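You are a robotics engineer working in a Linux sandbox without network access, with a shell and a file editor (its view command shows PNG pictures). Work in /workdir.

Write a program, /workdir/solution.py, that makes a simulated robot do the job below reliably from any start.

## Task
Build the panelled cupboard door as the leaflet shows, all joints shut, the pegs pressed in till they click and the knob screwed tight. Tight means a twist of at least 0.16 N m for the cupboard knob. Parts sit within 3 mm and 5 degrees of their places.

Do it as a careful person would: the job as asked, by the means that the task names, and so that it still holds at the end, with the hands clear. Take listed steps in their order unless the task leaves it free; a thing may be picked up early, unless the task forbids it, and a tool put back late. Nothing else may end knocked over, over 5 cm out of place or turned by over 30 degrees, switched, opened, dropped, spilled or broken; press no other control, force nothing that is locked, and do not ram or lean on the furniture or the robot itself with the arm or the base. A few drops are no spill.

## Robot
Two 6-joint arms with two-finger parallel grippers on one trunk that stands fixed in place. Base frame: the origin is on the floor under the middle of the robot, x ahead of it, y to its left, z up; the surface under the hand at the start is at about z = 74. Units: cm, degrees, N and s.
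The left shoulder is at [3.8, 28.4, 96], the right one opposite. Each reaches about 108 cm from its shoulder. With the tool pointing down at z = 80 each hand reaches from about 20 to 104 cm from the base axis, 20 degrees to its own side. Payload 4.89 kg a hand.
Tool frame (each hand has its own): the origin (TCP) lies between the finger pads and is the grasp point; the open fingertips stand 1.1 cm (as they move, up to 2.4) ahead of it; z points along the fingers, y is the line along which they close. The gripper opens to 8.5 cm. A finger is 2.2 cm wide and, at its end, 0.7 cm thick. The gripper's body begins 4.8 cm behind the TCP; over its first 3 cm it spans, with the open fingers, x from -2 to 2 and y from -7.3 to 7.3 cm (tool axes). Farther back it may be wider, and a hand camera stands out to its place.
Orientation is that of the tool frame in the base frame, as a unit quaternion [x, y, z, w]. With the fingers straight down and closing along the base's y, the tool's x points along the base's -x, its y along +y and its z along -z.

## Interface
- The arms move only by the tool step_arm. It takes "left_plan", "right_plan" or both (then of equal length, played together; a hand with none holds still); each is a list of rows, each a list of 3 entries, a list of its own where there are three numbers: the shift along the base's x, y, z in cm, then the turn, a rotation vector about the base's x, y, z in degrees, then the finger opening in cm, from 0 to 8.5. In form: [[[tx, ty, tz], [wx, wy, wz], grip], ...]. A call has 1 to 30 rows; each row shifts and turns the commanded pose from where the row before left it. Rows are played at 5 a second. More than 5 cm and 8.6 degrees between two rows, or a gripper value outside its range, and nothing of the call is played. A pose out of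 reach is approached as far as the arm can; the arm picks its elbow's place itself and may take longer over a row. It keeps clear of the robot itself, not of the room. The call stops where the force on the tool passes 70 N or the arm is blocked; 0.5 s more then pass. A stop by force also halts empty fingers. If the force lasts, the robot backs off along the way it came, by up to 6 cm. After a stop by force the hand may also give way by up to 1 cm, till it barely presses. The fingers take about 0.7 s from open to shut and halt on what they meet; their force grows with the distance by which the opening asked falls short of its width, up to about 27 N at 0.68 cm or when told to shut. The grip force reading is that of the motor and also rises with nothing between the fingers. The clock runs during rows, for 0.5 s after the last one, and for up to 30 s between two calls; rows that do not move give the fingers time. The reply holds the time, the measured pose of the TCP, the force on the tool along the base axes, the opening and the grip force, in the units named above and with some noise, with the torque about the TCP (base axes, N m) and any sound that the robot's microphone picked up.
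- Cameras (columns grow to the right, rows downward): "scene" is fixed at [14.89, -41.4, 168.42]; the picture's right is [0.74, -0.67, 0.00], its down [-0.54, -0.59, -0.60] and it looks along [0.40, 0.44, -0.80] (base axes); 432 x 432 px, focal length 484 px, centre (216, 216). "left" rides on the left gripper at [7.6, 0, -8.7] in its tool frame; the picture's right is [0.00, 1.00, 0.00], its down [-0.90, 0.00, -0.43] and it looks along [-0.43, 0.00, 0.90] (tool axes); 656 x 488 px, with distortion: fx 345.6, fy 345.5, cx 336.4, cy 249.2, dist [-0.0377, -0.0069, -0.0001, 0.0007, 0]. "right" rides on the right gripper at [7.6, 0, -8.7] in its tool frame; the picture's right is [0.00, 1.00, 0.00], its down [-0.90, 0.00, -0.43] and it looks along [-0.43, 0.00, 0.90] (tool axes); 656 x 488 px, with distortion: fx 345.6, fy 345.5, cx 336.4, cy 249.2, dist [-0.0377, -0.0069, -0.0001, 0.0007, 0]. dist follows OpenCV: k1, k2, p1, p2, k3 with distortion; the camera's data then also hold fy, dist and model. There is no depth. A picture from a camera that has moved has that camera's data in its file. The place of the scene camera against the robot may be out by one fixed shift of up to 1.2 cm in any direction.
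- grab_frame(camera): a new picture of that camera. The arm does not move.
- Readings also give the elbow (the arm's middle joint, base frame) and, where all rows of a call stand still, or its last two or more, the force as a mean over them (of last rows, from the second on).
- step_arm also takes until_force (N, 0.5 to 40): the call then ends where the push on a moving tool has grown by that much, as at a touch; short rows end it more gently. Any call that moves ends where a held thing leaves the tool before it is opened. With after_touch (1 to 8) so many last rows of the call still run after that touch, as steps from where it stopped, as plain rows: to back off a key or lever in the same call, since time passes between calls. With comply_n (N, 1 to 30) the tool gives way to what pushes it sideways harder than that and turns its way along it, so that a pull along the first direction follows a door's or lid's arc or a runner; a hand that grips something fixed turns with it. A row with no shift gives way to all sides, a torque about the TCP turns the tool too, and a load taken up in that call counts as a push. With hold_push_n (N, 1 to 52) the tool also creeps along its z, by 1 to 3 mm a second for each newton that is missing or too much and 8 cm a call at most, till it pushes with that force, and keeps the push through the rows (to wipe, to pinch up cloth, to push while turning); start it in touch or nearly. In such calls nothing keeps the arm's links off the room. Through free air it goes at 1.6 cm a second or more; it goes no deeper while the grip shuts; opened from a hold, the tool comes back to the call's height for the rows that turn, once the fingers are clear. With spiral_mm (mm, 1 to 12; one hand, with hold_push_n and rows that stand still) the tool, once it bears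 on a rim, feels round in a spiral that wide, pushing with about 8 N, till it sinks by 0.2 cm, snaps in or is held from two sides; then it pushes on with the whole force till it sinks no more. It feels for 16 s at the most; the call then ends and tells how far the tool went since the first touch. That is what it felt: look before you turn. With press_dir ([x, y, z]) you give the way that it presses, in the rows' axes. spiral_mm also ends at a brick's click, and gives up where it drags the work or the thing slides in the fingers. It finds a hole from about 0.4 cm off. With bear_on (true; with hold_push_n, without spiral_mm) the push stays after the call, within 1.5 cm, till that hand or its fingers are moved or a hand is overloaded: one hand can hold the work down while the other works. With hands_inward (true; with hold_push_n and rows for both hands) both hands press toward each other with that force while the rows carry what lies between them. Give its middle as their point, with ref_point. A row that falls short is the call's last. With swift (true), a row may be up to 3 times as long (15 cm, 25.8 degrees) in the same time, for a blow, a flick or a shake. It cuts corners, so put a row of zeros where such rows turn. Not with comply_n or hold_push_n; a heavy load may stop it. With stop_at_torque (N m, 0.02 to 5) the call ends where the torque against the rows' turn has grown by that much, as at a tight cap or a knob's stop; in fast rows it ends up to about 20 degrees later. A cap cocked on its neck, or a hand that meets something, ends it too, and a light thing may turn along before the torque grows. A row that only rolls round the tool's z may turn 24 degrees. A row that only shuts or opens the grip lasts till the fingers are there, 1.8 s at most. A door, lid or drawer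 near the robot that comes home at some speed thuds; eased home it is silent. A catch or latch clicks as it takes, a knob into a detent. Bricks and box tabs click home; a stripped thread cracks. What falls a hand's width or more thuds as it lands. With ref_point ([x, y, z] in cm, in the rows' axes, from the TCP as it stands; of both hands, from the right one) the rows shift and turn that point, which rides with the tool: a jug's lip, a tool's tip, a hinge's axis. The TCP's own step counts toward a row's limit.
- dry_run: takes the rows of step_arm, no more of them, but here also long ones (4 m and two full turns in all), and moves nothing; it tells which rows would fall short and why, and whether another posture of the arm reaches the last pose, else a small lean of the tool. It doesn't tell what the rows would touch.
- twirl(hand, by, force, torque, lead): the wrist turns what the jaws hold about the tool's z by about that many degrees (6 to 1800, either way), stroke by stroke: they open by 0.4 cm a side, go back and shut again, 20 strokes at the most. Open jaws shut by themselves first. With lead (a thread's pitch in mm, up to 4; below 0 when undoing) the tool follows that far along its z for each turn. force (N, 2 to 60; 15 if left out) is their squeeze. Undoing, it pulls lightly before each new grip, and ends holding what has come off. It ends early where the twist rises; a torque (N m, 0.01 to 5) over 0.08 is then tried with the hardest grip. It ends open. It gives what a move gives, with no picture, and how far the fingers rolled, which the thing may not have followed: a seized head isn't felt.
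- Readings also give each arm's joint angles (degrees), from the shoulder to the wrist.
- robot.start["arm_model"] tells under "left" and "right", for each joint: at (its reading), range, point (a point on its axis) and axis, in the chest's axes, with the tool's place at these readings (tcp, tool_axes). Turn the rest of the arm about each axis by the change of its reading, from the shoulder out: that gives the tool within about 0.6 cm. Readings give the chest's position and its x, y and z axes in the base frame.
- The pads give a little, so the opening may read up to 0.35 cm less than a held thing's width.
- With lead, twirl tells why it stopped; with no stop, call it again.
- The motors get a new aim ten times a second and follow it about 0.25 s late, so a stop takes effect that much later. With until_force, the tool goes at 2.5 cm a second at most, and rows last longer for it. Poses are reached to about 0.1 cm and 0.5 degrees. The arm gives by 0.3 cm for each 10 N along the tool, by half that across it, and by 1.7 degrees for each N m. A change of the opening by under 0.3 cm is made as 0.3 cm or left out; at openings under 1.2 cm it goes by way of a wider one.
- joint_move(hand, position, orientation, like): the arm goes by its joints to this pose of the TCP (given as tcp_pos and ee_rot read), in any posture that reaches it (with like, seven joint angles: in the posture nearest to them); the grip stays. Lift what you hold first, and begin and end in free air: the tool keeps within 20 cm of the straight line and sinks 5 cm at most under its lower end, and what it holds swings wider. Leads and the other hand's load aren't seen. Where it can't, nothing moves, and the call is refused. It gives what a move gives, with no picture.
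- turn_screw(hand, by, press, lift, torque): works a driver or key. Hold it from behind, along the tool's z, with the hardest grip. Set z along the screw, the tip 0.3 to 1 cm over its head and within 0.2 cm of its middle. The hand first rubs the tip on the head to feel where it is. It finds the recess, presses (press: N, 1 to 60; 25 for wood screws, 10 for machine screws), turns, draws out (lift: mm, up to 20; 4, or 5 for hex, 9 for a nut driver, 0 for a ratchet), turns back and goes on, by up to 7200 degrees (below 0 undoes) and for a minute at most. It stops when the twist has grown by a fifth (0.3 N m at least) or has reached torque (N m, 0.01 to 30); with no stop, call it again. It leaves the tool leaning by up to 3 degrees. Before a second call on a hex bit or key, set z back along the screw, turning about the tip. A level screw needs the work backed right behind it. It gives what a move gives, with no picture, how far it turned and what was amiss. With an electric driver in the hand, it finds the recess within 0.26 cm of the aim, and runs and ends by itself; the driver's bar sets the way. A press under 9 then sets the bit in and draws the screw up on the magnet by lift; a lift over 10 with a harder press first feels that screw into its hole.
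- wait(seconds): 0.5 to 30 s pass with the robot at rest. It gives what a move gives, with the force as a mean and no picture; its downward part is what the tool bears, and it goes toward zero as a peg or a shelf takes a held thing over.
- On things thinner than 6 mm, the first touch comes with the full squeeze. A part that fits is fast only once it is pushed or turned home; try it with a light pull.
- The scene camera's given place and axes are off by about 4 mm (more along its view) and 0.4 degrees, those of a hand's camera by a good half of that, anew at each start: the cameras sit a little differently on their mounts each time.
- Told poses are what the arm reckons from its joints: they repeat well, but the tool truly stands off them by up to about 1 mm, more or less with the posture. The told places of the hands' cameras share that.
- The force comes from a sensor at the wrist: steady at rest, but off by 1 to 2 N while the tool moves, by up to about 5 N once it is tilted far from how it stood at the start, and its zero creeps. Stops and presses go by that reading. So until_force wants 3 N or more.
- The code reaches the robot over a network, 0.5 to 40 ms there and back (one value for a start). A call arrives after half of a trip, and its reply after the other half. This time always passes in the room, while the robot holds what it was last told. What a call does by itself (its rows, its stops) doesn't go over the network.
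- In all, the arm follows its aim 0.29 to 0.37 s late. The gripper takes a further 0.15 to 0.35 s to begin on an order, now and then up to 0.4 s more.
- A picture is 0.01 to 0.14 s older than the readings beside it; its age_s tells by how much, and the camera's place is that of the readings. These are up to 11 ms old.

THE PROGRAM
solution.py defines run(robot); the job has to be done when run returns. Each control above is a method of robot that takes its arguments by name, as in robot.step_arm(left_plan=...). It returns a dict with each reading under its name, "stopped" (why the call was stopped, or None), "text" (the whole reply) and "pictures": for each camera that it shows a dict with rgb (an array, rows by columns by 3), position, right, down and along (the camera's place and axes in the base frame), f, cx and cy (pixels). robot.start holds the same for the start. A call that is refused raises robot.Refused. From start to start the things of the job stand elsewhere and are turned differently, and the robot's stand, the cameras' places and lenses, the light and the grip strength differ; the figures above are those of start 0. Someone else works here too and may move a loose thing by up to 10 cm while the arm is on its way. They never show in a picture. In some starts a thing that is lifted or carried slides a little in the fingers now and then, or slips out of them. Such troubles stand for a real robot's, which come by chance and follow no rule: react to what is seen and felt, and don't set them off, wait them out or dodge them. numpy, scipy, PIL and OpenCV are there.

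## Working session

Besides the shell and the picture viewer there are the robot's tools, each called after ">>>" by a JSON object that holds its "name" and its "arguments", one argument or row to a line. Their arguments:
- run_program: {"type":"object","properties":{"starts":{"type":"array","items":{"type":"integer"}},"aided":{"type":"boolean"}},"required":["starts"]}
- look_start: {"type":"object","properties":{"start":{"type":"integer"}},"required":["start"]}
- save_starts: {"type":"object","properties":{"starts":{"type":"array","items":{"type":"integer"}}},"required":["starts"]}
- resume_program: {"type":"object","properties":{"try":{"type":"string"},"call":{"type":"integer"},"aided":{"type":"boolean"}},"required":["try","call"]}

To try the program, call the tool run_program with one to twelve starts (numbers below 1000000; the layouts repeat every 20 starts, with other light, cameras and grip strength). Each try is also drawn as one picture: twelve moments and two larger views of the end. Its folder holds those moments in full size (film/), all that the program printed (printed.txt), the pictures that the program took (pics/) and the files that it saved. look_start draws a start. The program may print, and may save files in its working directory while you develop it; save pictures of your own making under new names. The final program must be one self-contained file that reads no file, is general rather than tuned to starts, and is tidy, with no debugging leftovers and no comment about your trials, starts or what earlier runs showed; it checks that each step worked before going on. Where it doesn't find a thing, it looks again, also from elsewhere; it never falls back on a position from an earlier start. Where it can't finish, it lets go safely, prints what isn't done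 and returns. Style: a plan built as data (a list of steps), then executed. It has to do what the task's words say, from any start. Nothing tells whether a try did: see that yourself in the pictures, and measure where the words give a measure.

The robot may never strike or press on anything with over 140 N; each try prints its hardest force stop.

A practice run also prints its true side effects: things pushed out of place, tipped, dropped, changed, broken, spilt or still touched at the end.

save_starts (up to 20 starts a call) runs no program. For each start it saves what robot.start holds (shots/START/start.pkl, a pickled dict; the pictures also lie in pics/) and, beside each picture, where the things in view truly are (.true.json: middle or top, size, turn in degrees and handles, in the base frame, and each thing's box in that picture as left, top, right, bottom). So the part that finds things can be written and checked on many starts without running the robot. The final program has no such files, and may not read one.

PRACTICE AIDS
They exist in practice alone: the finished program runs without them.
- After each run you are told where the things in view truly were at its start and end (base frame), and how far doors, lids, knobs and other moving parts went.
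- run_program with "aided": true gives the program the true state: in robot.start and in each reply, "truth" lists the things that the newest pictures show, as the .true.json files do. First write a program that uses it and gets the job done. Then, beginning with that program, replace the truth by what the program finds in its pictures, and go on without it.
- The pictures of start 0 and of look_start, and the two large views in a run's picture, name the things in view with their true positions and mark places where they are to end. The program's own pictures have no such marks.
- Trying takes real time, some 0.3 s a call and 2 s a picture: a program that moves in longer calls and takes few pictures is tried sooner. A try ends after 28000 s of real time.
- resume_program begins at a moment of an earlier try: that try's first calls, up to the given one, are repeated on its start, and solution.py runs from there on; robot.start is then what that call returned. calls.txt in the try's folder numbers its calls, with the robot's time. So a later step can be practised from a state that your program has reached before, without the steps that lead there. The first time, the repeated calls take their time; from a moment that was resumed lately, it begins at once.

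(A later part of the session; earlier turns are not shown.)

```bash
cd /workdir && cat dev/cam.py dev/tile.py dev/layouts.py && cat view/layouts.txt | head -150
```

```text
import numpy as np, cv2, json
def load(name):
    c=json.load(open(name+'.json')); c['rgb']=cv2.imread(name+'.png')[:,:,::-1].copy(); return c
def project(c,P):
    d=np.asarray(P,float)-np.array(c['position'])
    z=d@np.array(c['along']); x=d@np.array(c['right'])/z; y=d@np.array(c['down'])/z
    k1,k2,p1,p2,k3=c.get('dist',[0]*5); r2=x*x+y*y; s=1+k1*r2+k2*r2*r2+k3*r2**3
    xd=x*s+2*p1*x*y+p2*(r2+2*x*x); yd=y*s+p1*(r2+2*y*y)+2*p2*x*y
    return np.stack([c['f']*xd+c['cx'],c.get('fy',c['f'])*yd+c['cy']],-1)
def rect(c,o,ex,ey,rx,ry,res=40,grid=True):
    xs=np.arange(rx[0],rx[1],1/res); ys=np.arange(ry[1],ry[0],-1/res)
    X,Y=np.meshgrid(xs,ys); P=np.array(o)+X[...,None]*np.array(ex)+Y[...,None]*np.array(ey)
    uv=project(c,P).astype(np.float32)
    im=cv2.remap(c['rgb'],uv[...,0],uv[...,1],cv2.INTER_CUBIC)[:,:,::-1].copy()
    if grid:
        for x in range(int(np.ceil(rx[0])),int(rx[1])+1):
            u=int(round((x-rx[0])*res)); cv2.putText(im,str(x),(u-4,10),0,.35,(0,255,255))
            for y in range(int(np.ceil(ry[0])),int(ry[1])+1):
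                v=int(round((ry[1]-y)*res)); cv2.circle(im,(u,v),1,(255,255,0),-1)
                if x==int(np.ceil(rx[0])): cv2.putText(im,str(y),(0,v+4),0,.35,(0,255,255))
    return im
def ax(yaw):
    a=np.radians(yaw); return np.array([np.cos(a),np.sin(a),0]),np.array([-np.sin(a),np.cos(a),0])
def stack(ims):
    W=max(x.shape[1] for x in ims); return np.vstack([np.pad(x,((0,4),(0,W-x.shape[1]),(0,0))) for x in ims])
import cv2,numpy as np,sys
out=sys.argv[1]; n=int(sys.argv[2]); sc=float(sys.argv[3]); fs=sys.argv[4:]
im=[]
for f in fs:
    x=cv2.imread(f)
    if x.shape[:2]==(488,656): x=cv2.rotate(x,cv2.ROTATE_180)
    x=cv2.resize(x,None,fx=sc,fy=sc,interpolation=cv2.INTER_CUBIC if sc>1 else cv2.INTER_AREA)
    cv2.putText(x,f.split('/')[-1][:-4],(5,15),0,.5,(0,255,255)); im.append(x)
H=max(x.shape[0] for x in im);W=max(x.shape[1] for x in im)
im=[np.pad(x,((0,H-x.shape[0]),(0,W-x.shape[1]),(0,0))) for x in im]
while len(im)%n: im.append(im[0]*0)
cv2.imwrite(out,np.vstack([np.hstack(im[i:i+n]) for i in range(0,len(im),n)]))
import json,pickle,numpy as np,cv2
def truth(s):
    T={}
    for c in ['scene','left','right']:
        for t in json.load(open(f'shots/{s}/pics/000_{c}.true.json'))['things']:
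            T[(t['name'],tuple(t['centre']))]=t
    return list(T.values())
if __name__=='__main__':
    tiles=[]
    for s in range(20):
        T=truth(s); d=pickle.load(open(f'shots/{s}/start.pkl','rb'))
        im=np.full((260,450,3),255,np.uint8)
        P=lambda x,y:(int(225-y*3),int(360-x*3))
        print('start',s,len(T),d['left_tcp_pos'],d['right_tcp_pos'],d['pictures']['scene']['position'],d['chest position'])
        for t in T:
            if t['name']!='joint peg': print('   ',t['name'],t['centre'],t['size'],t['yaw'],t['tilt'],t['foot_top_z'])
            a=np.radians(t['yaw']);R=np.array([[np.cos(a),-np.sin(a)],[np.sin(a),np.cos(a)]])
            pts=np.array([P(*(np.array(t['centre'][:2])+R@np.array([i*t['size'][0]/2,j*t['size'][1]/2]))) for i,j in [(1,1),(1,-1),(-1,-1),(-1,1)]])
            col={'hinge stile':(255,0,0),'knob stile':(0,0,255),'end rail':(0,160,0),'dark middle rail':(0,0,0),'raised panel':(0,160,200)}.get(t['name'],(160,0,160))
            cv2.polylines(im,[pts],True,col,1)
            cv2.line(im,P(*t['centre'][:2]),P(*(np.array(t['centre'][:2])+R@[0,4])),col,1)
        for x in range(40,121,20): cv2.putText(im,str(x),P(x,74),0,.3,(0,0,0))
        for y in range(-60,61,20): cv2.putText(im,str(y),P(36,y),0,.3,(0,0,0))
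        cv2.putText(im,str(s),(200,15),0,.5,(0,0,0)); im[-1]=0; im[:,-1]=0
        tiles.append(im)
    cv2.imwrite('view/layouts.png',np.vstack([np.hstack(tiles[i*4:i*4+4]) for i in range(5)]))
    sc=[cv2.imread(f'shots/{s}/pics/000_scene.png') for s in range(20)]
    print(set(x.shape for x in sc))
    sc=[cv2.resize(x,(432,432)) for x in sc]
    cv2.imwrite('view/scenes.png',np.vstack([np.hstack(sc[i*5:i*5+5]) for i in range(4)]))
start 0 16 [65.05, 18.98, 101.97] [61.17, -31.15, 103.23] [ 14.89 -41.4  168.42] [0.01, 0.01, 95.99]
    hinge stile [66.2, 3.6, 75.3] [31.0, 4.4, 2.7] -44.0 0 [74.0, 76.7]
    knob stile [77.8, -35.7, 75.9] [31.0, 4.4, 3.8] 172.0 0 [74.0, 77.8]
    end rail [53.2, 44.4, 75.3] [4.0, 17.6, 2.7] -160.0 0 [74.0, 76.7]
    dark middle rail [68.7, 46.4, 75.3] [4.0, 17.6, 2.7] 14.0 0 [74.0, 76.7]
    end rail [60.1, 26.5, 75.3] [4.0, 17.6, 2.7] 104.0 0 [74.0, 76.7]
    raised panel [82.0, 42.6, 75.3] [9.7, 13.4, 2.7] -178.0 0 [74.0, 76.7]
    raised panel [57.3, -20.9, 75.3] [9.7, 13.4, 2.7] -111.0 0 [74.0, 76.7]
    cupboard knob [91.9, -24.3, 75.6] [3.0, 3.0, 3.2] -133.0 0 [74.0, 77.2]
    joint peg block [72.7, -17.9, 75.0] [10.8, 7.2, 2.0] -99.0 0 [74.0, 76.0]
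    door leaflet [93.7, 2.4, 87.3] [42.0, 19.3, 26.5] -93.0 0 [74.0, 100.5]
start 1 15 [55.7, 43.2, 109.02] [66.46, -14.67, 100.17] [ -1.79 150.63 186.79] [0.01, 0.0, 95.99]
    hinge stile [82.0, 13.3, 75.3] [31.0, 4.4, 2.7] -97.0 0 [74.0, 76.7]
    knob stile [84.2, -28.5, 75.9] [31.0, 4.4, 3.8] 9.0 0 [74.0, 77.8]
    end rail [63.6, 32.1, 75.3] [4.0, 17.6, 2.7] -135.0 0 [74.0, 76.7]
    dark middle rail [60.4, 52.5, 75.3] [4.0, 17.6, 2.7] 171.0 0 [74.0, 76.7]
    end rail [77.8, 56.7, 75.3] [4.0, 17.6, 2.7] -128.0 0 [74.0, 76.7]
    raised panel [80.7, 40.9, 75.3] [9.7, 13.4, 2.7] 175.0 0 [74.0, 76.7]
    raised panel [66.5, 14.0, 75.3] [9.7, 13.4, 2.7] 52.0 0 [74.0, 76.7]
    cupboard knob [62.1, -22.5, 75.6] [3.0, 3.0, 3.2] 146.0 0 [74.0, 77.2]
    joint peg block [67.4, -6.4, 75.0] [10.8, 7.2, 2.0] -68.0 0 [74.0, 76.0]
start 2 16 [55.45, 7.94, 106.68] [66.47, -35.21, 106.63] [  9.43  63.47 150.18] [0.01, -0.01, 95.99]
    hinge stile [68.0, -0.1, 75.3] [31.0, 4.4, 2.7] -91.0 0 [74.0, 76.7]
    knob stile [57.0, -43.2, 75.9] [31.0, 4.4, 3.8] -178.0 0 [74.0, 77.8]
    end rail [53.5, 2.8, 75.3] [4.0, 17.6, 2.7] 144.0 0 [74.0, 76.7]
    dark middle rail [46.0, 22.6, 75.3] [4.0, 17.6, 2.7] 33.0 0 [74.0, 76.7]
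    end rail [48.7, 43.6, 75.3] [4.0, 17.6, 2.7] -104.0 0 [74.0, 76.7]
    raised panel [80.0, 38.8, 75.3] [9.7, 13.4, 2.7] -68.0 0 [74.0, 76.7]
    raised panel [49.2, -24.0, 75.3] [9.7, 13.4, 2.7] -81.0 0 [74.0, 76.7]
    cupboard knob [46.2, -9.6, 75.6] [3.0, 3.0, 3.2] 9.0 0 [74.0, 77.2]
    joint peg block [69.2, -26.3, 75.0] [10.8, 7.2, 2.0] -113.0 0 [74.0, 76.0]
    door leaflet [84.6, 3.1, 87.3] [42.0, 19.3, 26.5] -90.0 0 [74.0, 100.5]
start 3 15 [62.07, 18.38, 108.02] [67.51, -42.59, 107.27] [ 35.26 -13.96 182.1 ] [-0.0, 0.01, 96.0]
    hinge stile [77.5, 1.3, 75.3] [31.0, 4.4, 2.7] -91.0 0 [74.0, 76.7]
    knob stile [72.1, -40.8, 75.9] [31.0, 4.4, 3.8] 178.0 0 [74.0, 77.8]
    end rail [57.6, 21.6, 75.3] [4.0, 17.6, 2.7] -117.0 0 [74.0, 76.7]
    dark middle rail [64.7, 36.8, 75.3] [4.0, 17.6, 2.7] -100.0 0 [74.0, 76.7]
    end rail [63.5, 3.8, 75.3] [4.0, 17.6, 2.7] 139.0 0 [74.0, 76.7]
    raised panel [74.4, 23.8, 75.3] [9.7, 13.4, 2.7] 90.0 0 [74.0, 76.7]
    raised panel [64.3, -16.4, 75.3] [9.7, 13.4, 2.7] -175.0 0 [74.0, 76.7]
    cupboard knob [50.8, -26.6, 75.6] [3.0, 3.0, 3.2] -130.0 0 [74.0, 77.2]
    joint peg block [78.1, -28.7, 75.0] [10.8, 7.2, 2.0] -88.0 0 [74.0, 76.0]
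start 4 15 [58.72, 33.47, 102.33] [64.31, -23.97, 103.37] [ 34.72  92.53 141.72] [0.0, 0.0, 96.0]
    hinge stile [77.8, 9.7, 75.3] [31.0, 4.4, 2.7] -91.0 0 [74.0, 76.7]
    knob stile [71.5, -27.9, 75.9] [31.0, 4.4, 3.8] 10.0 0 [74.0, 77.8]
    end rail [62.5, 15.1, 75.3] [4.0, 17.6, 2.7] 71.0 0 [74.0, 76.7]
    dark middle rail [70.4, 30.6, 75.3] [4.0, 17.6, 2.7] 4.0 0 [74.0, 76.7]
    end rail [59.8, 53.5, 75.3] [4.0, 17.6, 2.7] -122.0 0 [74.0, 76.7]
    raised panel [82.0, 47.5, 75.3] [9.7, 13.4, 2.7] -97.0 0 [74.0, 76.7]
    raised panel [64.4, -1.9, 75.3] [9.7, 13.4, 2.7] 78.0 0 [74.0, 76.7]
    cupboard knob [53.6, -17.3, 75.6] [3.0, 3.0, 3.2] 33.0 0 [74.0, 77.2]
    joint peg block [70.7, -15.8, 75.0] [10.8, 7.2, 2.0] -86.0 0 [74.0, 76.0]
start 5 16 [53.43, 16.73, 108.87] [66.08, -38.51, 108.0] [   8.4  -110.06  162.02] [0.0, -0.01, 95.99]
    hinge stile [69.4, -3.0, 75.3] [31.0, 4.4, 2.7] -90.0 0 [74.0, 76.7]
    knob stile [62.3, -44.6, 75.9] [31.0, 4.4, 3.8] -174.0 0 [74.0, 77.8]
    end rail [50.8, 10.2, 75.3] [4.0, 17.6, 2.7] 52.0 0 [74.0, 76.7]
    dark middle rail [55.9, 30.0, 75.3] [4.0, 17.6, 2.7] -89.0 0 [74.0, 76.7]
    end rail [49.7, 38.8, 75.3] [4.0, 17.6, 2.7] 74.0 0 [74.0, 76.7]
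    raised panel [54.9, -8.6, 75.3] [9.7, 13.4, 2.7] 57.0 0 [74.0, 76.7]
    raised panel [47.0, -27.6, 75.3] [9.7, 13.4, 2.7] 166.0 0 [74.0, 76.7]
    cupboard knob [75.6, -28.5, 75.6] [3.0, 3.0, 3.2] -130.0 0 [74.0, 77.2]
    joint peg block [60.9, -31.3, 75.0] [10.8, 7.2, 2.0] -55.0 0 [74.0, 76.0]
    door leaflet [83.9, -3.0, 87.3] [42.0, 19.3, 26.5] -90.0 0 [74.0, 100.5]
start 6 16 [68.09, 32.78, 100.41] [57.02, -23.43, 101.67] [ 37.52  -4.96 184.8 ] [0.0, -0.0, 95.99]
    hinge stile [78.4, 8.8, 75.3] [31.0, 4.4, 2.7] -92.0 0 [74.0, 76.7]
    knob stile [70.0, -26.2, 75.9] [31.0, 4.4, 3.8] -176.0 0 [74.0, 77.8]
    end rail [63.0, 24.7, 75.3] [4.0, 17.6, 2.7] 171.0 0 [74.0, 76.7]
    dark middle rail [54.0, 28.8, 75.3] [4.0, 17.6, 2.7] -176.0 0 [74.0, 76.7]
    end rail [58.5, 53.5, 75.3] [4.0, 17.6, 2.7] -62.0 0 [74.0, 76.7]
    raised panel [83.8, 45.9, 75.3] [9.7, 13.4, 2.7] 49.0 0 [74.0, 76.7]
    raised panel [56.7, -1.2, 75.3] [9.7, 13.4, 2.7] 149.0 0 [74.0, 76.7]
    cupboard knob [64.5, 12.5, 75.6] [3.0, 3.0, 3.2] -179.0 0 [74.0, 77.2]
    joint peg block [75.1, -14.9, 75.0] [10.8, 7.2, 2.0] -92.0 0 [74.0, 76.0]
    door leaflet [94.3, 13.3, 87.3] [42.0, 19.3, 26.5] -88.0 0 [74.0, 100.5]
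start 7 15 [60.65, 20.92, 104.65] [63.62, -29.61, 106.14] [ -5.91 126.52 181.28] [-0.0, -0.01, 96.0]
    hinge stile [82.1, 4.9, 75.3] [31.0, 4.4, 2.7] -91.0 0 [74.0, 76.7]
    knob stile [71.3, -42.8, 75.9] [31.0, 4.4, 3.8] -176.0 0 [74.0, 77.8]
    end rail [73.9, 36.5, 75.3] [4.0, 17.6, 2.7] -83.0 0 [74.0, 76.7]
    dark middle rail [65.9, 26.6, 75.3] [4.0, 17.6, 2.7] 68.0 0 [74.0, 76.7]
    end rail [67.3, 9.1, 75.3] [4.0, 17.6, 2.7] 51.0 0 [74.0, 76.7]
    raised panel [93.9, 40.4, 75.3] [9.7, 13.4, 2.7] 175.0 0 [74.0, 76.7]
    raised panel [66.0, -27.9, 75.3] [9.7, 13.4, 2.7] -15.0 0 [74.0, 76.7]
    cupboard knob [71.2, -2.4, 75.6] [3.0, 3.0, 3.2] 166.0 0 [74.0, 77.2]
    joint peg block [81.5, -19.7, 75.0] [10.8, 7.2, 2.0] -84.0 0 [74.0, 76.0]
start 8 16 [65.66, 24.34, 106.44] [61.49, -30.27, 103.85] [ 21.8  -41.66 170.1 ] [-0.0, 0.01, 96.0]
    hinge stile [58.6, 3.3, 75.3] [31.0, 4.4, 2.7] -178.0 0 [74.0, 76.7]
    knob stile [59.6, -42.1, 75.9] [31.0, 4.4, 3.8] 175.0 0 [74.0, 77.8]
    end rail [55.0, 17.5, 75.3] [4.0, 17.6, 2.7] -143.0 0 [74.0, 76.7]
    dark middle rail [55.1, 30.6, 75.3] [4.0, 17.6, 2.7] 85.0 0 [74.0, 76.7]
    end rail [58.9, 45.9, 75.3] [4.0, 17.6, 2.7] 116.0 0 [74.0, 76.7]
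    raised panel [82.2, 35.0, 75.3] [9.7, 13.4, 2.7] -45.0 0 [74.0, 76.7]
    raised panel [54.0, -28.7, 75.3] [9.7, 13.4, 2.7] 88.0 0 [74.0, 76.7]
    cupboard knob [49.8, -11.0, 75.6] [3.0, 3.0, 3.2] -148.0 0 [74.0, 77.2]
    joint peg block [72.0, -26.5, 75.0] [10.8, 7.2, 2.0] -115.0 0 [74.0, 76.0]
    door leaflet [88.9, 2.0, 87.3] [42.0, 19.3, 26.5] -90.0 0 [74.0, 100.5]
start 9 15 [52.59, 19.48, 108.42] [54.64, -24.6, 100.09] [ 43.22  79.   152.89] [0.0, 0.01, 96.01]
    hinge stile [83.9, 6.4, 75.3] [31.0, 4.4, 2.7] -90.0 0 [74.0, 76.7]
    knob stile [82.5, -35.0, 75.9] [31.0, 4.4, 3.8] -166.0 0 [74.0, 77.8]
    end rail [64.8, 16.0, 75.3] [4.0, 17.6, 2.7] 95.0 0 [74.0, 76.7]
    dark middle rail [67.4, 26.9, 75.3] [4.0, 17.6, 2.7] 101.0 0 [74.0, 76.7]
    end rail [64.1, 36.5, 75.3] [4.0, 17.6, 2.7] -92.0 0 [74.0, 76.7]
    raised panel [83.2, 40.5, 75.3] [9.7, 13.4, 2.7] -56.0 0 [74.0, 76.7]
    raised panel [63.0, -7.1, 75.3] [9.7, 13.4, 2.7] 74.0 0 [74.0, 76.7]
    cupboard knob [74.4, -4.3, 75.6] [3.0, 3.0, 3.2] 1.0 0 [74.0, 77.2]
    joint peg block [77.0, -17.0, 75.0] [10.8, 7.2, 2.0] -91.0 0 [74.0, 76.0]
start 10 16 [52.7, 19.09, 107.69] [57.38, -22.03, 102.57] [ 22.85  75.07 144.9 ] [0.01, 0.01, 96.01]
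    hinge stile [61.1, 10.3, 75.3] [31.0, 4.4, 2.7] 176.0 0 [74.0, 76.7]
    knob stile [67.1, -36.4, 75.9] [31.0, 4.4, 3.8] -176.0 0 [74.0, 77.8]
    end rail [55.9, 20.5, 75.3] [4.0, 17.6, 2.7] 89.0 0 [74.0, 76.7]
    dark middle rail [59.4, 47.2, 75.3] [4.0, 17.6, 2.7] 92.0 0 [74.0, 76.7]
    end rail [62.2, 35.6, 75.3] [4.0, 17.6, 2.7] -126.0 0 [74.0, 76.7]
    raised panel [84.8, 32.6, 75.3] [9.7, 13.4, 2.7] 43.0 0 [74.0, 76.7]
    raised panel [67.1, -3.8, 75.3] [9.7, 13.4, 2.7] -17.0 0 [74.0, 76.7]
    cupboard knob [53.2, -22.9, 75.6] [3.0, 3.0, 3.2] -11.0 0 [74.0, 77.2]
    joint peg block [65.5, -25.6, 75.0] [10.8, 7.2, 2.0] -100.0 0 [74.0, 76.0]
    door leaflet [89.0, 0.6, 87.3] [42.0, 19.3, 26.5] -93.0 0 [74.0, 100.5]
start 11 15 [55.24, 9.61, 108.45] [46.35, -38.63, 104.03] [ 22.49  64.89 145.05] [0.01, -0.0, 95.98]
    hinge stile [73.3, -8.2, 75.3] [31.0, 4.4, 2.7] -94.0 0 [74.0, 76.7]
    knob stile [61.1, -47.3, 75.9] [31.0, 4.4, 3.8] 176.0 0 [74.0, 77.8]
    end rail [52.6, 18.0, 75.3] [4.0, 17.6, 2.7] 101.0 0 [74.0, 76.7]
    dark middle rail [51.9, 31.2, 75.3] [4.0, 17.6, 2.7] -70.0 0 [74.0, 76.7]
    end rail [51.9, 4.4, 75.3] [4.0, 17.6, 2.7] 56.0 0 [74.0, 76.7]
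    raised panel [74.0, 24.6, 75.3] [9.7, 13.4, 2.7] 49.0 0 [74.0, 76.7]
    raised panel [53.2, -36.2, 75.3] [9.7, 13.4, 2.7] -86.0 0 [74.0, 76.7]
    cupboard knob [65.5, -10.3, 75.6] [3.0, 3.0, 3.2] 18.0 0 [74.0, 77.2]
    joint peg block [68.3, -35.9, 75.0] [10.8, 7.2, 2.0] -84.0 0 [74.0, 76.0]
start 12 15 [53.72, 15.99, 107.4] [67.41, -34.22, 103.99] [ 43.51  74.45 147.73] [0.01, 0.02, 95.99]
    hinge stile [88.6, 2.9, 75.3] [31.0, 4.4, 2.7] -93.0 0 [74.0, 76.7]
    knob stile [79.7, -37.5, 75.9] [31.0, 4.4, 3.8] -173.0 0 [74.0, 77.8]
    end rail [63.2, 1.4, 75.3] [4.0, 17.6, 2.7] 4.0 0 [74.0, 76.7]
    dark middle rail [66.8, 29.5, 75.3] [4.0, 17.6, 2.7] -69.0 0 [74.0, 76.7]
    end rail [92.1, 39.1, 75.3] [4.0, 17.6, 2.7] -115.0 0 [74.0, 76.7]
    raised panel [72.9, 11.6, 75.3] [9.7, 13.4, 2.7] -176.0 0 [74.0, 76.7]
    raised panel [66.5, -23.8, 75.3] [9.7, 13.4, 2.7] -173.0 0 [74.0, 76.7]
    cupboard knob [76.0, -4.4, 75.6] [3.0, 3.0, 3.2] 108.0 0 [74.0, 77.2]
    joint peg block [82.8, -21.2, 75.0] [10.8, 7.2, 2.0] -105.0 0 [74.0, 76.0]
start 13 15 [59.56, 14.29, 107.38] [63.04, -48.78, 106.83] [ 18.28 -53.81 168.01] [0.01, 0.01, 95.99]
    hinge stile [79.0, -5.4, 75.3] [31.0, 4.4, 2.7] -88.0 0 [74.0, 76.7]
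    knob stile [85.0, -43.7, 75.9] [31.0, 4.4, 3.8] 169.0 0 [74.0, 77.8]
    end rail [67.3, 27.3, 75.3] [4.0, 17.6, 2.7] -46.0 0 [74.0, 76.7]
    dark middle rail [69.1, 8.4, 75.3] [4.0, 17.6, 2.7] -180.0 0 [74.0, 76.7]
    end rail [52.5, 29.0, 75.3] [4.0, 17.6, 2.7] 11.0 0 [74.0, 76.7]
    raised panel [84.7, 31.9, 75.3] [9.7, 13.4, 2.7] 140.0 0 [74.0, 76.7]
    raised panel [56.7, -26.0, 75.3] [9.7, 13.4, 2.7] -85.0 0 [74.0, 76.7]
    cupboard knob [59.2, -12.8, 75.6] [3.0, 3.0, 3.2] 164.0 0 [74.0, 77.2]
    joint peg block [77.4, -31.1, 75.0] [10.8, 7.2, 2.0] -94.0 0 [74.0, 76.0]
start 14 16 [61.04, 19.31, 104.9] [70.0, -35.82, 98.91] [ 29.83 -18.07 184.53] [0.03, 0.0, 95.99]
    hinge stile [65.1, 4.3, 75.3] [31.0, 4.4, 2.7] -1.0 0 [74.0, 76.7]
    knob stile [82.6, -43.4, 75.9] [31.0, 4.4, 3.8] -11.0 0 [74.0, 77.8]
    end rail [69.6, 12.2, 75.3] [4.0, 17.6, 2.7] 88.0 0 [74.0, 76.7]
```

>>> {"name": "run_program", "arguments": {
  "starts": [10,11,12,13,14,15,16,17,18,19],
  "aided": true
}}

```text
start 10: the program ran to its end; ended at 67 s after 55 calls; force stops 0; side effects: none; picture: runs/015_start10/film.png
truly, at the start (base frame, cm): hinge stile middle [61.1, 10.3, 75.3], turned 176.0 degrees; knob stile middle [67.1, -36.4, 75.9], turned -176.0 degrees; end rail middle [55.9, 20.5, 75.3], turned 89.0 degrees; dark middle rail middle [59.4, 47.2, 75.3], turned 92.0 degrees; end rail middle [62.2, 35.6, 75.3], turned -126.0 degrees; raised panel middle [84.8, 32.6, 75.3], turned 43.0 degrees; raised panel middle [67.1, -3.8, 75.3], turned -17.0 degrees; joint peg middle [64.3, -21.7, 76.9], turned -100.0 degrees; joint peg middle [63.7, -25.2, 76.9], turned -100.0 degrees; joint peg middle [63.1, -28.8, 76.9], turned -100.0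 degrees; joint peg middle [67.9, -22.3, 76.9], turned -100.0 degrees; joint peg middle [67.2, -25.9, 76.9], turned -100.0 degrees; joint peg middle [66.6, -29.4, 76.9], turned -100.0 degrees; cupboard knob middle [53.2, -22.9, 75.6], turned -11.0 degrees; joint peg block middle [65.5, -25.6, 75.0], turned -100.0 degrees; door leaflet middle [89.0, 0.6, 87.3], turned -93.0 degrees
truly, at the end (base frame, cm): hinge stile middle [61.1, 10.3, 75.3], turned 176.0 degrees; knob stile middle [67.1, -36.4, 75.9], turned -176.0 degrees; end rail middle [55.9, 20.5, 75.3], turned 89.0 degrees; dark middle rail middle [59.4, 47.2, 75.3], turned 92.0 degrees; end rail middle [62.2, 35.6, 75.3], turned -126.0 degrees; raised panel middle [84.8, 32.6, 75.3], turned 43.0 degrees; raised panel middle [67.1, -3.8, 75.3], turned -17.0 degrees; joint peg middle [64.3, -21.7, 76.9], turned -100.0 degrees; joint peg middle [63.7, -25.2, 76.9], turned -100.0 degrees; joint peg middle [63.1, -28.8, 76.9], turned -100.0 degrees; joint peg middle [67.9, -22.3, 76.9], turned -100.0 degrees; joint peg middle [67.2, -25.9, 76.9], turned -100.0 degrees; joint peg middle [66.6, -29.4, 76.9], turned -100.0 degrees; cupboard knob middle [53.2, -22.9, 75.6], turned -11.0 degrees; joint peg block middle [65.5, -25.6, 75.0], turned -100.0 degrees

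start 11: the program ran to its end; ended at 72 s after 55 calls; force stops 0; side effects: none; picture: runs/015_start11/film.png
truly, at the start (base frame, cm): hinge stile middle [73.3, -8.2, 75.3], turned -94.0 degrees; knob stile middle [61.1, -47.3, 75.9], turned 176.0 degrees; end rail middle [52.6, 18.0, 75.3], turned 101.0 degrees; dark middle rail middle [51.9, 31.2, 75.3], turned -70.0 degrees; end rail middle [51.9, 4.4, 75.3], turned 56.0 degrees; raised panel middle [74.0, 24.6, 75.3], turned 49.0 degrees; raised panel middle [53.2, -36.2, 75.3], turned -86.0 degrees; joint peg middle [66.1, -32.5, 76.9], turned -84.0 degrees; joint peg middle [66.5, -36.1, 76.9], turned -84.0 degrees; joint peg middle [66.8, -39.7, 76.9], turned -84.0 degrees; joint peg middle [69.7, -32.1, 76.9], turned -84.0 degrees; joint peg middle [70.0, -35.7, 76.9], turned -84.0 degrees; joint peg middle [70.4, -39.3, 76.9], turned -84.0 degrees; cupboard knob middle [65.5, -10.3, 75.6], turned 18.0 degrees; joint peg block middle [68.3, -35.9, 75.0], turned -84.0 degrees
truly, at the end (base frame, cm): hinge stile middle [73.3, -8.2, 75.3], turned -94.0 degrees; knob stile middle [61.1, -47.3, 75.9], turned 176.0 degrees; end rail middle [51.9, 4.4, 75.3], turned 56.0 degrees; raised panel middle [74.0, 24.6, 75.3], turned 49.0 degrees; raised panel middle [53.2, -36.2, 75.3], turned -86.0 degrees; joint peg middle [66.1, -32.5, 76.9], turned -84.0 degrees; joint peg middle [66.5, -36.1, 76.9], turned -84.0 degrees; joint peg middle [66.8, -39.7, 76.9], turned -84.0 degrees; joint peg middle [69.7, -32.1, 76.9], turned -84.0 degrees; joint peg middle [70.0, -35.7, 76.9], turned -84.0 degrees; joint peg middle [70.4, -39.3, 76.9], turned -84.0 degrees; cupboard knob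 middle [65.5, -10.3, 75.6], turned 18.0 degrees; joint peg block middle [68.3, -35.9, 75.0], turned -84.0 degrees

start 12: the program ran to its end; ended at 75 s after 53 calls; force stops 0; side effects: none; picture: runs/015_start12/film.png
truly, at the start (base frame, cm): hinge stile middle [88.6, 2.9, 75.3], turned -93.0 degrees; knob stile middle [79.7, -37.5, 75.9], turned -173.0 degrees; end rail middle [63.2, 1.4, 75.3], turned 4.0 degrees; dark middle rail middle [66.8, 29.5, 75.3], turned -69.0 degrees; end rail middle [92.1, 39.1, 75.3], turned -115.0 degrees; raised panel middle [72.9, 11.6, 75.3], turned -176.0 degrees; raised panel middle [66.5, -23.8, 75.3], turned -173.0 degrees; joint peg middle [82.0, -17.3, 76.9], turned -105.0 degrees; joint peg middle [81.1, -20.7, 76.9], turned -105.0 degrees; joint peg middle [80.2, -24.2, 76.9], turned -105.0 degrees; joint peg middle [85.5, -18.2, 76.9], turned -105.0 degrees; joint peg middle [84.6, -21.7, 76.9], turned -105.0 degrees; joint peg middle [83.7, -25.1, 76.9], turned -105.0 degrees; cupboard knob middle [76.0, -4.4, 75.6], turned 108.0 degrees; joint peg block middle [82.8, -21.2, 75.0], turned -105.0 degrees
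truly, at the end (base frame, cm): hinge stile middle [88.6, 2.9, 75.3], turned -93.0 degrees; knob stile middle [79.7, -37.5, 75.9], turned -173.0 degrees; end rail middle [63.2, 1.4, 75.3], turned 4.0 degrees; dark middle rail middle [66.8, 29.5, 75.3], turned -69.0 degrees; end rail middle [92.1, 39.1, 75.3], turned -115.0 degrees; raised panel middle [72.9, 11.6, 75.3], turned -176.0 degrees; raised panel middle [66.5, -23.8, 75.3], turned -173.0 degrees; joint peg middle [82.0, -17.3, 76.9], turned -105.0 degrees; joint peg middle [81.1, -20.7, 76.9], turned -105.0 degrees; joint peg middle [85.5, -18.2, 76.9], turned -105.0 degrees; cupboard knob middle [76.0, -4.4, 75.6], turned 108.0 degrees

start 13: the program ran to its end; ended at 70 s after 55 calls; force stops 0; side effects: none; picture: runs/015_start13/film.png
truly, at the start (base frame, cm): hinge stile middle [79.0, -5.4, 75.3], turned -88.0 degrees; knob stile middle [85.0, -43.7, 75.9], turned 169.0 degrees; end rail middle [67.3, 27.3, 75.3], turned -46.0 degrees; dark middle rail middle [69.1, 8.4, 75.3], turned -180.0 degrees; end rail middle [52.5, 29.0, 75.3], turned 11.0 degrees; raised panel middle [84.7, 31.9, 75.3], turned 140.0 degrees; raised panel middle [56.7, -26.0, 75.3], turned -85.0 degrees; joint peg middle [75.9, -27.4, 76.9], turned -94.0 degrees; joint peg middle [75.6, -31.0, 76.9], turned -94.0 degrees; joint peg middle [75.4, -34.6, 76.9], turned -94.0 degrees; joint peg middle [79.5, -27.7, 76.9], turned -94.0 degrees; joint peg middle [79.2, -31.3, 76.9], turned -94.0 degrees; joint peg middle [79.0, -34.8, 76.9], turned -94.0 degrees; cupboard knob middle [59.2, -12.8, 75.6], turned 164.0 degrees; joint peg block middle [77.4, -31.1, 75.0], turned -94.0 degrees
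truly, at the end (base frame, cm): hinge stile middle [79.0, -5.4, 75.3], turned -88.0 degrees; knob stile middle [85.0, -43.7, 75.9], turned 169.0 degrees; end rail middle [67.3, 27.3, 75.3], turned -46.0 degrees; dark middle rail middle [69.1, 8.4, 75.3], turned -180.0 degrees; end rail middle [52.5, 29.0, 75.3], turned 11.0 degrees; raised panel middle [84.7, 31.9, 75.3], turned 140.0 degrees; raised panel middle [56.7, -26.0, 75.3], turned -85.0 degrees; joint peg middle [75.9, -27.4, 76.9], turned -94.0 degrees; joint peg middle [79.5, -27.7, 76.9], turned -94.0 degrees; joint peg middle [79.2, -31.3, 76.9], turned -94.0 degrees; joint peg middle [79.0, -34.8, 76.9], turned -94.0 degrees; cupboard knob middle [59.2, -12.8, 75.6], turned 164.0 degrees

start 14: the program ran to its end; ended at 71 s after 55 calls; force stops 0; side effects: none; picture: runs/015_start14/film.png
truly, at the start (base frame, cm): hinge stile middle [65.1, 4.3, 75.3], turned -1.0 degrees; knob stile middle [82.6, -43.4, 75.9], turned -11.0 degrees; end rail middle [69.6, 12.2, 75.3], turned 88.0 degrees; dark middle rail middle [61.1, 24.2, 75.3], turned -90.0 degrees; end rail middle [72.0, 37.7, 75.3], turned -93.0 degrees; raised panel middle [78.3, 27.0, 75.3], turned 87.0 degrees; raised panel middle [61.3, -21.9, 75.3], turned 169.0 degrees; joint peg middle [76.3, -22.6, 76.9], turned -110.0 degrees; joint peg middle [75.0, -26.0, 76.9], turned -110.0 degrees; joint peg middle [73.8, -29.4, 76.9], turned -110.0 degrees; joint peg middle [79.6, -23.8, 76.9], turned -110.0 degrees; joint peg middle [78.4, -27.2, 76.9], turned -110.0 degrees; joint peg middle [77.2, -30.6, 76.9], turned -110.0 degrees; cupboard knob middle [75.3, -5.6, 75.6], turned -52.0 degrees; joint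 peg block middle [76.7, -26.6, 75.0], turned -110.0 degrees; door leaflet middle [93.9, -3.0, 87.3], turned -90.0 degrees
truly, at the end (base frame, cm): hinge stile middle [65.1, 4.3, 75.3], turned -1.0 degrees; knob stile middle [82.6, -43.4, 75.9], turned -11.0 degrees; end rail middle [69.6, 12.2, 75.3], turned 88.0 degrees; dark middle rail middle [61.1, 24.2, 75.3], turned -90.0 degrees; end rail middle [72.0, 37.7, 75.3], turned -93.0 degrees; raised panel middle [78.3, 27.0, 75.3], turned 87.0 degrees; raised panel middle [61.3, -21.9, 75.3], turned 169.0 degrees; joint peg middle [76.3, -22.6, 76.9], turned -110.0 degrees; joint peg middle [75.0, -26.0, 76.9], turned -110.0 degrees; joint peg middle [73.8, -29.4, 76.9], turned -110.0 degrees; joint peg middle [79.6, -23.8, 76.9], turned -110.0 degrees; joint peg middle [78.4, -27.2, 76.9], turned -110.0 degrees; joint peg middle [77.2, -30.6, 76.9], turned -110.0 degrees; cupboard knob middle [75.3, -5.6, 75.6], turned -52.0 degrees

start 15: the program ran to its end; ended at 66 s after 51 calls; force stops 0; side effects: none; picture: runs/015_start15/film.png
truly, at the start (base frame, cm): hinge stile middle [80.8, 5.5, 75.3], turned 86.0 degrees; knob stile middle [74.3, -35.0, 75.9], turned 9.0 degrees; end rail middle [64.5, -3.4, 75.3], turned -135.0 degrees; dark middle rail middle [70.0, 35.8, 75.3], turned -93.0 degrees; end rail middle [64.9, 16.1, 75.3], turned 166.0 degrees; raised panel middle [74.1, 47.6, 75.3], turned 66.0 degrees; raised panel middle [63.1, -18.1, 75.3], turned 86.0 degrees; joint peg middle [82.4, -17.4, 76.9], turned -91.0 degrees; joint peg middle [82.3, -21.0, 76.9], turned -91.0 degrees; joint peg middle [82.3, -24.6, 76.9], turned -91.0 degrees; joint peg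 middle [86.0, -17.5, 76.9], turned -91.0 degrees; joint peg middle [85.9, -21.1, 76.9], turned -91.0 degrees; joint peg middle [85.9, -24.7, 76.9], turned -91.0 degrees; cupboard knob middle [102.9, -20.2, 75.6], turned 165.0 degrees; joint peg block middle [84.1, -21.0, 75.0], turned -91.0 degrees
truly, at the end (base frame, cm): hinge stile middle [80.8, 5.5, 75.3], turned 86.0 degrees; knob stile middle [74.3, -35.0, 75.9], turned 9.0 degrees; end rail middle [64.5, -3.4, 75.3], turned -135.0 degrees; dark middle rail middle [70.0, 35.8, 75.3], turned -93.0 degrees; end rail middle [64.9, 16.1, 75.3], turned 166.0 degrees; raised panel middle [74.1, 47.6, 75.3], turned 66.0 degrees; raised panel middle [63.1, -18.1, 75.3], turned 86.0 degrees; joint peg middle [82.4, -17.4, 76.9], turned -91.0 degrees; joint peg middle [82.3, -21.0, 76.9], turned -91.0 degrees; joint peg middle [82.3, -24.6, 76.9], turned -91.0 degrees; joint peg middle [86.0, -17.5, 76.9], turned -91.0 degrees; joint peg middle [85.9, -21.1, 76.9], turned -91.0 degrees; joint peg middle [85.9, -24.7, 76.9], turned -91.0 degrees; cupboard knob middle [102.9, -20.2, 75.6], turned 165.0 degrees

start 16: the program ran to its end; ended at 70 s after 53 calls; force stops 0; side effects: none; picture: runs/015_start16/film.png
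truly, at the start (base frame, cm): hinge stile middle [83.1, -0.2, 75.3], turned -93.0 degrees; knob stile middle [69.6, -24.6, 75.9], turned 86.0 degrees; end rail middle [64.2, 16.2, 75.3], turned 45.0 degrees; dark middle rail middle [64.6, 31.5, 75.3], turned -107.0 degrees; end rail middle [62.3, 43.3, 75.3], turned -103.0 degrees; raised panel middle [83.1, 34.1, 75.3], turned 7.0 degrees; raised panel middle [70.3, -0.1, 75.3], turned -72.0 degrees; joint peg middle [80.8, -26.7, 76.9], turned -69.0 degrees; joint peg middle [82.1, -30.0, 76.9], turned -69.0 degrees; joint peg middle [83.4, -33.4, 76.9], turned -69.0 degrees; joint peg middle [84.2, -25.4, 76.9], turned -69.0 degrees; joint peg middle [85.4, -28.7, 76.9], turned -69.0 degrees; joint peg middle [86.7, -32.1, 76.9], turned -69.0 degrees; cupboard knob middle [62.2, -20.4, 75.6], turned 131.0 degrees; joint peg block middle [83.8, -29.4, 75.0], turned -69.0 degrees
truly, at the end (base frame, cm): hinge stile middle [83.1, -0.2, 75.3], turned -93.0 degrees; knob stile middle [69.6, -24.6, 75.9], turned 86.0 degrees; end rail middle [64.2, 16.2, 75.3], turned 45.0 degrees; dark middle rail middle [64.6, 31.5, 75.3], turned -107.0 degrees; end rail middle [62.3, 43.3, 75.3], turned -103.0 degrees; raised panel middle [83.1, 34.1, 75.3], turned 7.0 degrees; raised panel middle [70.3, -0.1, 75.3], turned -72.0 degrees; joint peg middle [83.4, -33.4, 76.9], turned -69.0 degrees; joint peg middle [84.2, -25.4, 76.9], turned -69.0 degrees; joint peg middle [86.7, -32.1, 76.9], turned -69.0 degrees; cupboard knob middle [62.2, -20.4, 75.6], turned 131.0 degrees

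start 17: the program ran to its end; ended at 73 s after 55 calls; force stops 0; side effects: none; picture: runs/015_start17/film.png
truly, at the start (base frame, cm): hinge stile middle [74.7, 0.4, 75.3], turned -87.0 degrees; knob stile middle [70.5, -39.1, 75.9], turned 13.0 degrees; end rail middle [58.8, 18.1, 75.3], turned -58.0 degrees; dark middle rail middle [63.1, 34.0, 75.3], turned -58.0 degrees; end rail middle [62.5, 47.8, 75.3], turned -110.0 degrees; raised panel middle [88.6, 37.6, 75.3], turned 12.0 degrees; raised panel middle [57.5, -12.1, 75.3], turned 61.0 degrees; joint peg middle [72.6, -21.4, 76.9], turned -108.0 degrees; joint peg middle [71.4, -24.8, 76.9], turned -108.0 degrees; joint peg middle [70.3, -28.2, 76.9], turned -108.0 degrees; joint peg middle [76.0, -22.5, 76.9], turned -108.0 degrees; joint peg middle [74.9, -25.9, 76.9], turned -108.0 degrees; joint peg middle [73.7, -29.3, 76.9], turned -108.0 degrees; cupboard knob middle [63.0, -26.0, 75.6], turned -44.0 degrees; joint peg block middle [73.2, -25.3, 75.0], turned -108.0 degrees; door leaflet middle [93.9, 2.0, 87.3], turned -90.0 degrees
truly, at the end (base frame, cm): hinge stile middle [74.7, 0.4, 75.3], turned -87.0 degrees; knob stile middle [70.5, -39.1, 75.9], turned 13.0 degrees; end rail middle [58.8, 18.1, 75.3], turned -58.0 degrees; dark middle rail middle [63.1, 34.0, 75.3], turned -58.0 degrees; end rail middle [62.5, 47.8, 75.3], turned -110.0 degrees; raised panel middle [88.6, 37.6, 75.3], turned 12.0 degrees; raised panel middle [57.5, -12.1, 75.3], turned 61.0 degrees; joint peg middle [72.6, -21.4, 76.9], turned -108.0 degrees; joint peg middle [71.4, -24.8, 76.9], turned -108.0 degrees; joint peg middle [70.3, -28.2, 76.9], turned -108.0 degrees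; joint peg middle [76.0, -22.5, 76.9], turned -108.0 degrees; joint peg middle [74.9, -25.9, 76.9], turned -108.0 degrees; joint peg middle [73.7, -29.3, 76.9], turned -108.0 degrees; cupboard knob middle [63.0, -26.0, 75.6], turned -44.0 degrees

start 18: the program ran to its end; ended at 71 s after 53 calls; force stops 0; side effects: none; picture: runs/015_start18/film.png
truly, at the start (base frame, cm): hinge stile middle [56.5, -0.2, 75.3], turned -125.0 degrees; knob stile middle [67.8, -42.3, 75.9], turned 176.0 degrees; end rail middle [61.6, 21.1, 75.3], turned 106.0 degrees; dark middle rail middle [46.9, 29.9, 75.3], turned 169.0 degrees; end rail middle [55.7, 46.3, 75.3], turned -80.0 degrees; raised panel middle [77.8, 36.1, 75.3], turned 128.0 degrees; raised panel middle [53.1, -28.4, 75.3], turned 31.0 degrees; joint peg middle [73.1, -25.0, 76.9], turned -125.0 degrees; joint peg middle [71.0, -28.0, 76.9], turned -125.0 degrees; joint peg middle [68.9, -30.9, 76.9], turned -125.0 degrees; joint peg middle [76.0, -27.1, 76.9], turned -125.0 degrees; joint peg middle [73.9, -30.1, 76.9], turned -125.0 degrees; joint peg middle [71.8, -33.0, 76.9], turned -125.0 degrees; cupboard knob middle [83.3, -29.4, 75.6], turned -149.0 degrees; joint peg block middle [72.4, -29.0, 75.0], turned -125.0 degrees; door leaflet middle [88.9, 2.0, 87.3], turned -90.0 degrees
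truly, at the end (base frame, cm): hinge stile middle [56.5, -0.2, 75.3], turned -125.0 degrees; knob stile middle [67.8, -42.3, 75.9], turned 176.0 degrees; end rail middle [61.6, 21.1, 75.3], turned 106.0 degrees; dark middle rail middle [46.9, 29.9, 75.3], turned 169.0 degrees; end rail middle [55.7, 46.3, 75.3], turned -80.0 degrees; raised panel middle [77.8, 36.1, 75.3], turned 128.0 degrees; raised panel middle [53.1, -28.4, 75.3], turned 31.0 degrees; joint peg middle [73.1, -25.0, 76.9], turned -125.0 degrees; joint peg middle [71.0, -28.0, 76.9], turned -125.0 degrees; joint peg middle [68.9, -30.9, 76.9], turned -125.0 degrees; joint peg middle [71.8, -33.0, 76.9], turned -125.0 degrees; cupboard knob middle [83.3, -29.4, 75.6], turned -149.0 degrees; joint peg block middle [72.4, -29.0, 75.0], turned -125.0 degrees

start 19: the program ran to its end; ended at 65 s after 49 calls; force stops 0; side effects: none; picture: runs/015_start19/film.png
truly, at the start (base frame, cm): hinge stile middle [89.4, -8.0, 75.3], turned -90.0 degrees; knob stile middle [81.2, -49.8, 75.9], turned -167.0 degrees; end rail middle [81.4, -6.7, 75.3], turned -12.0 degrees; dark middle rail middle [68.0, -1.9, 75.3], turned -147.0 degrees; end rail middle [72.1, 33.9, 75.3], turned -97.0 degrees; raised panel middle [76.7, 17.2, 75.3], turned -36.0 degrees; raised panel middle [67.6, -24.6, 75.3], turned -5.0 degrees; joint peg middle [82.8, -30.9, 76.9], turned -116.0 degrees; joint peg middle [81.2, -34.1, 76.9], turned -116.0 degrees; joint peg middle [79.6, -37.3, 76.9], turned -116.0 degrees; joint peg middle [86.0, -32.5, 76.9], turned -116.0 degrees; joint peg middle [84.4, -35.7, 76.9], turned -116.0 degrees; joint peg middle [82.9, -38.9, 76.9], turned -116.0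 degrees; cupboard knob middle [104.8, -35.6, 75.6], turned -167.0 degrees; joint peg block middle [82.8, -34.9, 75.0], turned -116.0 degrees
truly, at the end (base frame, cm): hinge stile middle [89.4, -8.0, 75.3], turned -90.0 degrees; knob stile middle [81.2, -49.8, 75.9], turned -167.0 degrees; end rail middle [81.4, -6.7, 75.3], turned -12.0 degrees; dark middle rail middle [68.0, -1.9, 75.3], turned -147.0 degrees; end rail middle [72.1, 33.9, 75.3], turned -97.0 degrees; raised panel middle [76.7, 17.2, 75.3], turned -36.0 degrees; raised panel middle [67.6, -24.6, 75.3], turned -5.0 degrees; joint peg middle [82.8, -30.9, 76.9], turned -116.0 degrees; joint peg middle [81.2, -34.1, 76.9], turned -116.0 degrees; joint peg middle [79.6, -37.3, 76.9], turned -116.0 degrees; joint peg middle [86.0, -32.5, 76.9], turned -116.0 degrees; joint peg middle [84.4, -35.7, 76.9], turned -116.0 degrees; joint peg middle [82.9, -38.9, 76.9], turned -116.0 degrees; cupboard knob middle [104.8, -35.6, 75.6], turned -167.0 degrees
```

```bash
cd /workdir && tail -n +151 view/layouts.txt
```

```text
    dark middle rail [61.1, 24.2, 75.3] [4.0, 17.6, 2.7] -90.0 0 [74.0, 76.7]
    end rail [72.0, 37.7, 75.3] [4.0, 17.6, 2.7] -93.0 0 [74.0, 76.7]
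    raised panel [78.3, 27.0, 75.3] [9.7, 13.4, 2.7] 87.0 0 [74.0, 76.7]
    raised panel [61.3, -21.9, 75.3] [9.7, 13.4, 2.7] 169.0 0 [74.0, 76.7]
    cupboard knob [75.3, -5.6, 75.6] [3.0, 3.0, 3.2] -52.0 0 [74.0, 77.2]
    joint peg block [76.7, -26.6, 75.0] [10.8, 7.2, 2.0] -110.0 0 [74.0, 76.0]
    door leaflet [93.9, -3.0, 87.3] [42.0, 19.3, 26.5] -90.0 0 [74.0, 100.5]
start 15 15 [50.54, 24.18, 106.37] [52.43, -28.46, 99.22] [ 45.07 -49.43 166.19] [-0.01, -0.01, 96.0]
    hinge stile [80.8, 5.5, 75.3] [31.0, 4.4, 2.7] 86.0 0 [74.0, 76.7]
    knob stile [74.3, -35.0, 75.9] [31.0, 4.4, 3.8] 9.0 0 [74.0, 77.8]
    end rail [64.5, -3.4, 75.3] [4.0, 17.6, 2.7] -135.0 0 [74.0, 76.7]
    dark middle rail [70.0, 35.8, 75.3] [4.0, 17.6, 2.7] -93.0 0 [74.0, 76.7]
    end rail [64.9, 16.1, 75.3] [4.0, 17.6, 2.7] 166.0 0 [74.0, 76.7]
    raised panel [74.1, 47.6, 75.3] [9.7, 13.4, 2.7] 66.0 0 [74.0, 76.7]
    raised panel [63.1, -18.1, 75.3] [9.7, 13.4, 2.7] 86.0 0 [74.0, 76.7]
    cupboard knob [102.9, -20.2, 75.6] [3.0, 3.0, 3.2] 165.0 0 [74.0, 77.2]
    joint peg block [84.1, -21.0, 75.0] [10.8, 7.2, 2.0] -91.0 0 [74.0, 76.0]
start 16 15 [53.67, 16.22, 104.4] [64.04, -38.68, 101.08] [ 41.24  77.63 141.3 ] [-0.0, 0.02, 96.0]
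    hinge stile [83.1, -0.2, 75.3] [31.0, 4.4, 2.7] -93.0 0 [74.0, 76.7]
    knob stile [69.6, -24.6, 75.9] [31.0, 4.4, 3.8] 86.0 0 [74.0, 77.8]
    end rail [64.2, 16.2, 75.3] [4.0, 17.6, 2.7] 45.0 0 [74.0, 76.7]
    dark middle rail [64.6, 31.5, 75.3] [4.0, 17.6, 2.7] -107.0 0 [74.0, 76.7]
    end rail [62.3, 43.3, 75.3] [4.0, 17.6, 2.7] -103.0 0 [74.0, 76.7]
    raised panel [83.1, 34.1, 75.3] [9.7, 13.4, 2.7] 7.0 0 [74.0, 76.7]
    raised panel [70.3, -0.1, 75.3] [9.7, 13.4, 2.7] -72.0 0 [74.0, 76.7]
    cupboard knob [62.2, -20.4, 75.6] [3.0, 3.0, 3.2] 131.0 0 [74.0, 77.2]
    joint peg block [83.8, -29.4, 75.0] [10.8, 7.2, 2.0] -69.0 0 [74.0, 76.0]
start 17 16 [68.6, 21.47, 100.73] [67.3, -39.7, 101.44] [ -6.51  98.98 157.15] [0.0, -0.01, 96.0]
    hinge stile [74.7, 0.4, 75.3] [31.0, 4.4, 2.7] -87.0 0 [74.0, 76.7]
    knob stile [70.5, -39.1, 75.9] [31.0, 4.4, 3.8] 13.0 0 [74.0, 77.8]
    end rail [58.8, 18.1, 75.3] [4.0, 17.6, 2.7] -58.0 0 [74.0, 76.7]
    dark middle rail [63.1, 34.0, 75.3] [4.0, 17.6, 2.7] -58.0 0 [74.0, 76.7]
    end rail [62.5, 47.8, 75.3] [4.0, 17.6, 2.7] -110.0 0 [74.0, 76.7]
    raised panel [88.6, 37.6, 75.3] [9.7, 13.4, 2.7] 12.0 0 [74.0, 76.7]
    raised panel [57.5, -12.1, 75.3] [9.7, 13.4, 2.7] 61.0 0 [74.0, 76.7]
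    cupboard knob [63.0, -26.0, 75.6] [3.0, 3.0, 3.2] -44.0 0 [74.0, 77.2]
    joint peg block [73.2, -25.3, 75.0] [10.8, 7.2, 2.0] -108.0 0 [74.0, 76.0]
    door leaflet [93.9, 2.0, 87.3] [42.0, 19.3, 26.5] -90.0 0 [74.0, 100.5]
start 18 16 [57.76, 15.28, 103.94] [60.02, -34.7, 100.12] [ 28.72 -10.88 190.48] [0.0, 0.01, 96.01]
    hinge stile [56.5, -0.2, 75.3] [31.0, 4.4, 2.7] -125.0 0 [74.0, 76.7]
    knob stile [67.8, -42.3, 75.9] [31.0, 4.4, 3.8] 176.0 0 [74.0, 77.8]
    end rail [61.6, 21.1, 75.3] [4.0, 17.6, 2.7] 106.0 0 [74.0, 76.7]
    dark middle rail [46.9, 29.9, 75.3] [4.0, 17.6, 2.7] 169.0 0 [74.0, 76.7]
    end rail [55.7, 46.3, 75.3] [4.0, 17.6, 2.7] -80.0 0 [74.0, 76.7]
    raised panel [77.8, 36.1, 75.3] [9.7, 13.4, 2.7] 128.0 0 [74.0, 76.7]
    raised panel [53.1, -28.4, 75.3] [9.7, 13.4, 2.7] 31.0 0 [74.0, 76.7]
    cupboard knob [83.3, -29.4, 75.6] [3.0, 3.0, 3.2] -149.0 0 [74.0, 77.2]
    joint peg block [72.4, -29.0, 75.0] [10.8, 7.2, 2.0] -125.0 0 [74.0, 76.0]
    door leaflet [88.9, 2.0, 87.3] [42.0, 19.3, 26.5] -90.0 0 [74.0, 100.5]
start 19 15 [64.12, 8.69, 100.18] [59.42, -52.61, 99.16] [ 21.06 -88.36 109.97] [-0.01, -0.0, 95.99]
    hinge stile [89.4, -8.0, 75.3] [31.0, 4.4, 2.7] -90.0 0 [74.0, 76.7]
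    knob stile [81.2, -49.8, 75.9] [31.0, 4.4, 3.8] -167.0 0 [74.0, 77.8]
    end rail [81.4, -6.7, 75.3] [4.0, 17.6, 2.7] -12.0 0 [74.0, 76.7]
    dark middle rail [68.0, -1.9, 75.3] [4.0, 17.6, 2.7] -147.0 0 [74.0, 76.7]
    end rail [72.1, 33.9, 75.3] [4.0, 17.6, 2.7] -97.0 0 [74.0, 76.7]
    raised panel [76.7, 17.2, 75.3] [9.7, 13.4, 2.7] -36.0 0 [74.0, 76.7]
    raised panel [67.6, -24.6, 75.3] [9.7, 13.4, 2.7] -5.0 0 [74.0, 76.7]
    cupboard knob [104.8, -35.6, 75.6] [3.0, 3.0, 3.2] -167.0 0 [74.0, 77.2]
    joint peg block [82.8, -34.9, 75.0] [10.8, 7.2, 2.0] -116.0 0 [74.0, 76.0]
{(432, 432, 3)}
```

```bash
cd /workdir && mkdir -p data && for s in $(seq 0 9); do ln -sfn ../runs/014_start$s data/$s; done; for s in $(seq 10 19); do ln -sfn ../runs/015_start$s data/$s; done; python3 dev/tile.py view/a.png 4 0.7 data/0/sv3_left.png data/0/sv2_left.png data/0/sv3_right.png data/0/sv2_right.png data/0/sv0_left.png data/0/sv1_left.png data/0/sv0_right.png data/0/sv1_right.png data/19/sv3_left.png data/19/sv2_left.png data/19/sv3_right.png data/19/sv2_right.png data/19/sv0_left.png data/19/sv1_left.png data/19/sv0_right.png data/19/sv1_right.png; cat data/0/sv0_left.json; cat data/0/log.txt
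```

```text
{"position": [49.91, 46.02, 123.72], "right": [-0.0001, 1.0, 0.0011], "down": [0.9634, -0.0002, 0.2681], "along": [0.2681, 0.0011, -0.9634], "f": 345.6, "cx": 336.4, "cy": 249.2, "fy": 345.5, "dist": [-0.0377, -0.0069, -0.0001, 0.0007, 0.0], "model": "radial", "age_s": 0.02}None [55.97, 45.96, 113.97] [56.04, -8.08, 114.02]
None [56.02, 13.95, 114.01] [56.06, -37.9, 114.07]
None [74.05, 14.03, 111.97] [74.0, -37.97, 111.96]
None [73.99, 45.98, 112.04] [73.96, -8.16, 112.12]
None [49.95, 52.01, 103.98] [49.96, -51.79, 103.89]
end rail [60.1, 26.5, 75.3] -2.2123642640512755
raised panel [57.3, -20.9, 75.3] 8.378272376814728
```

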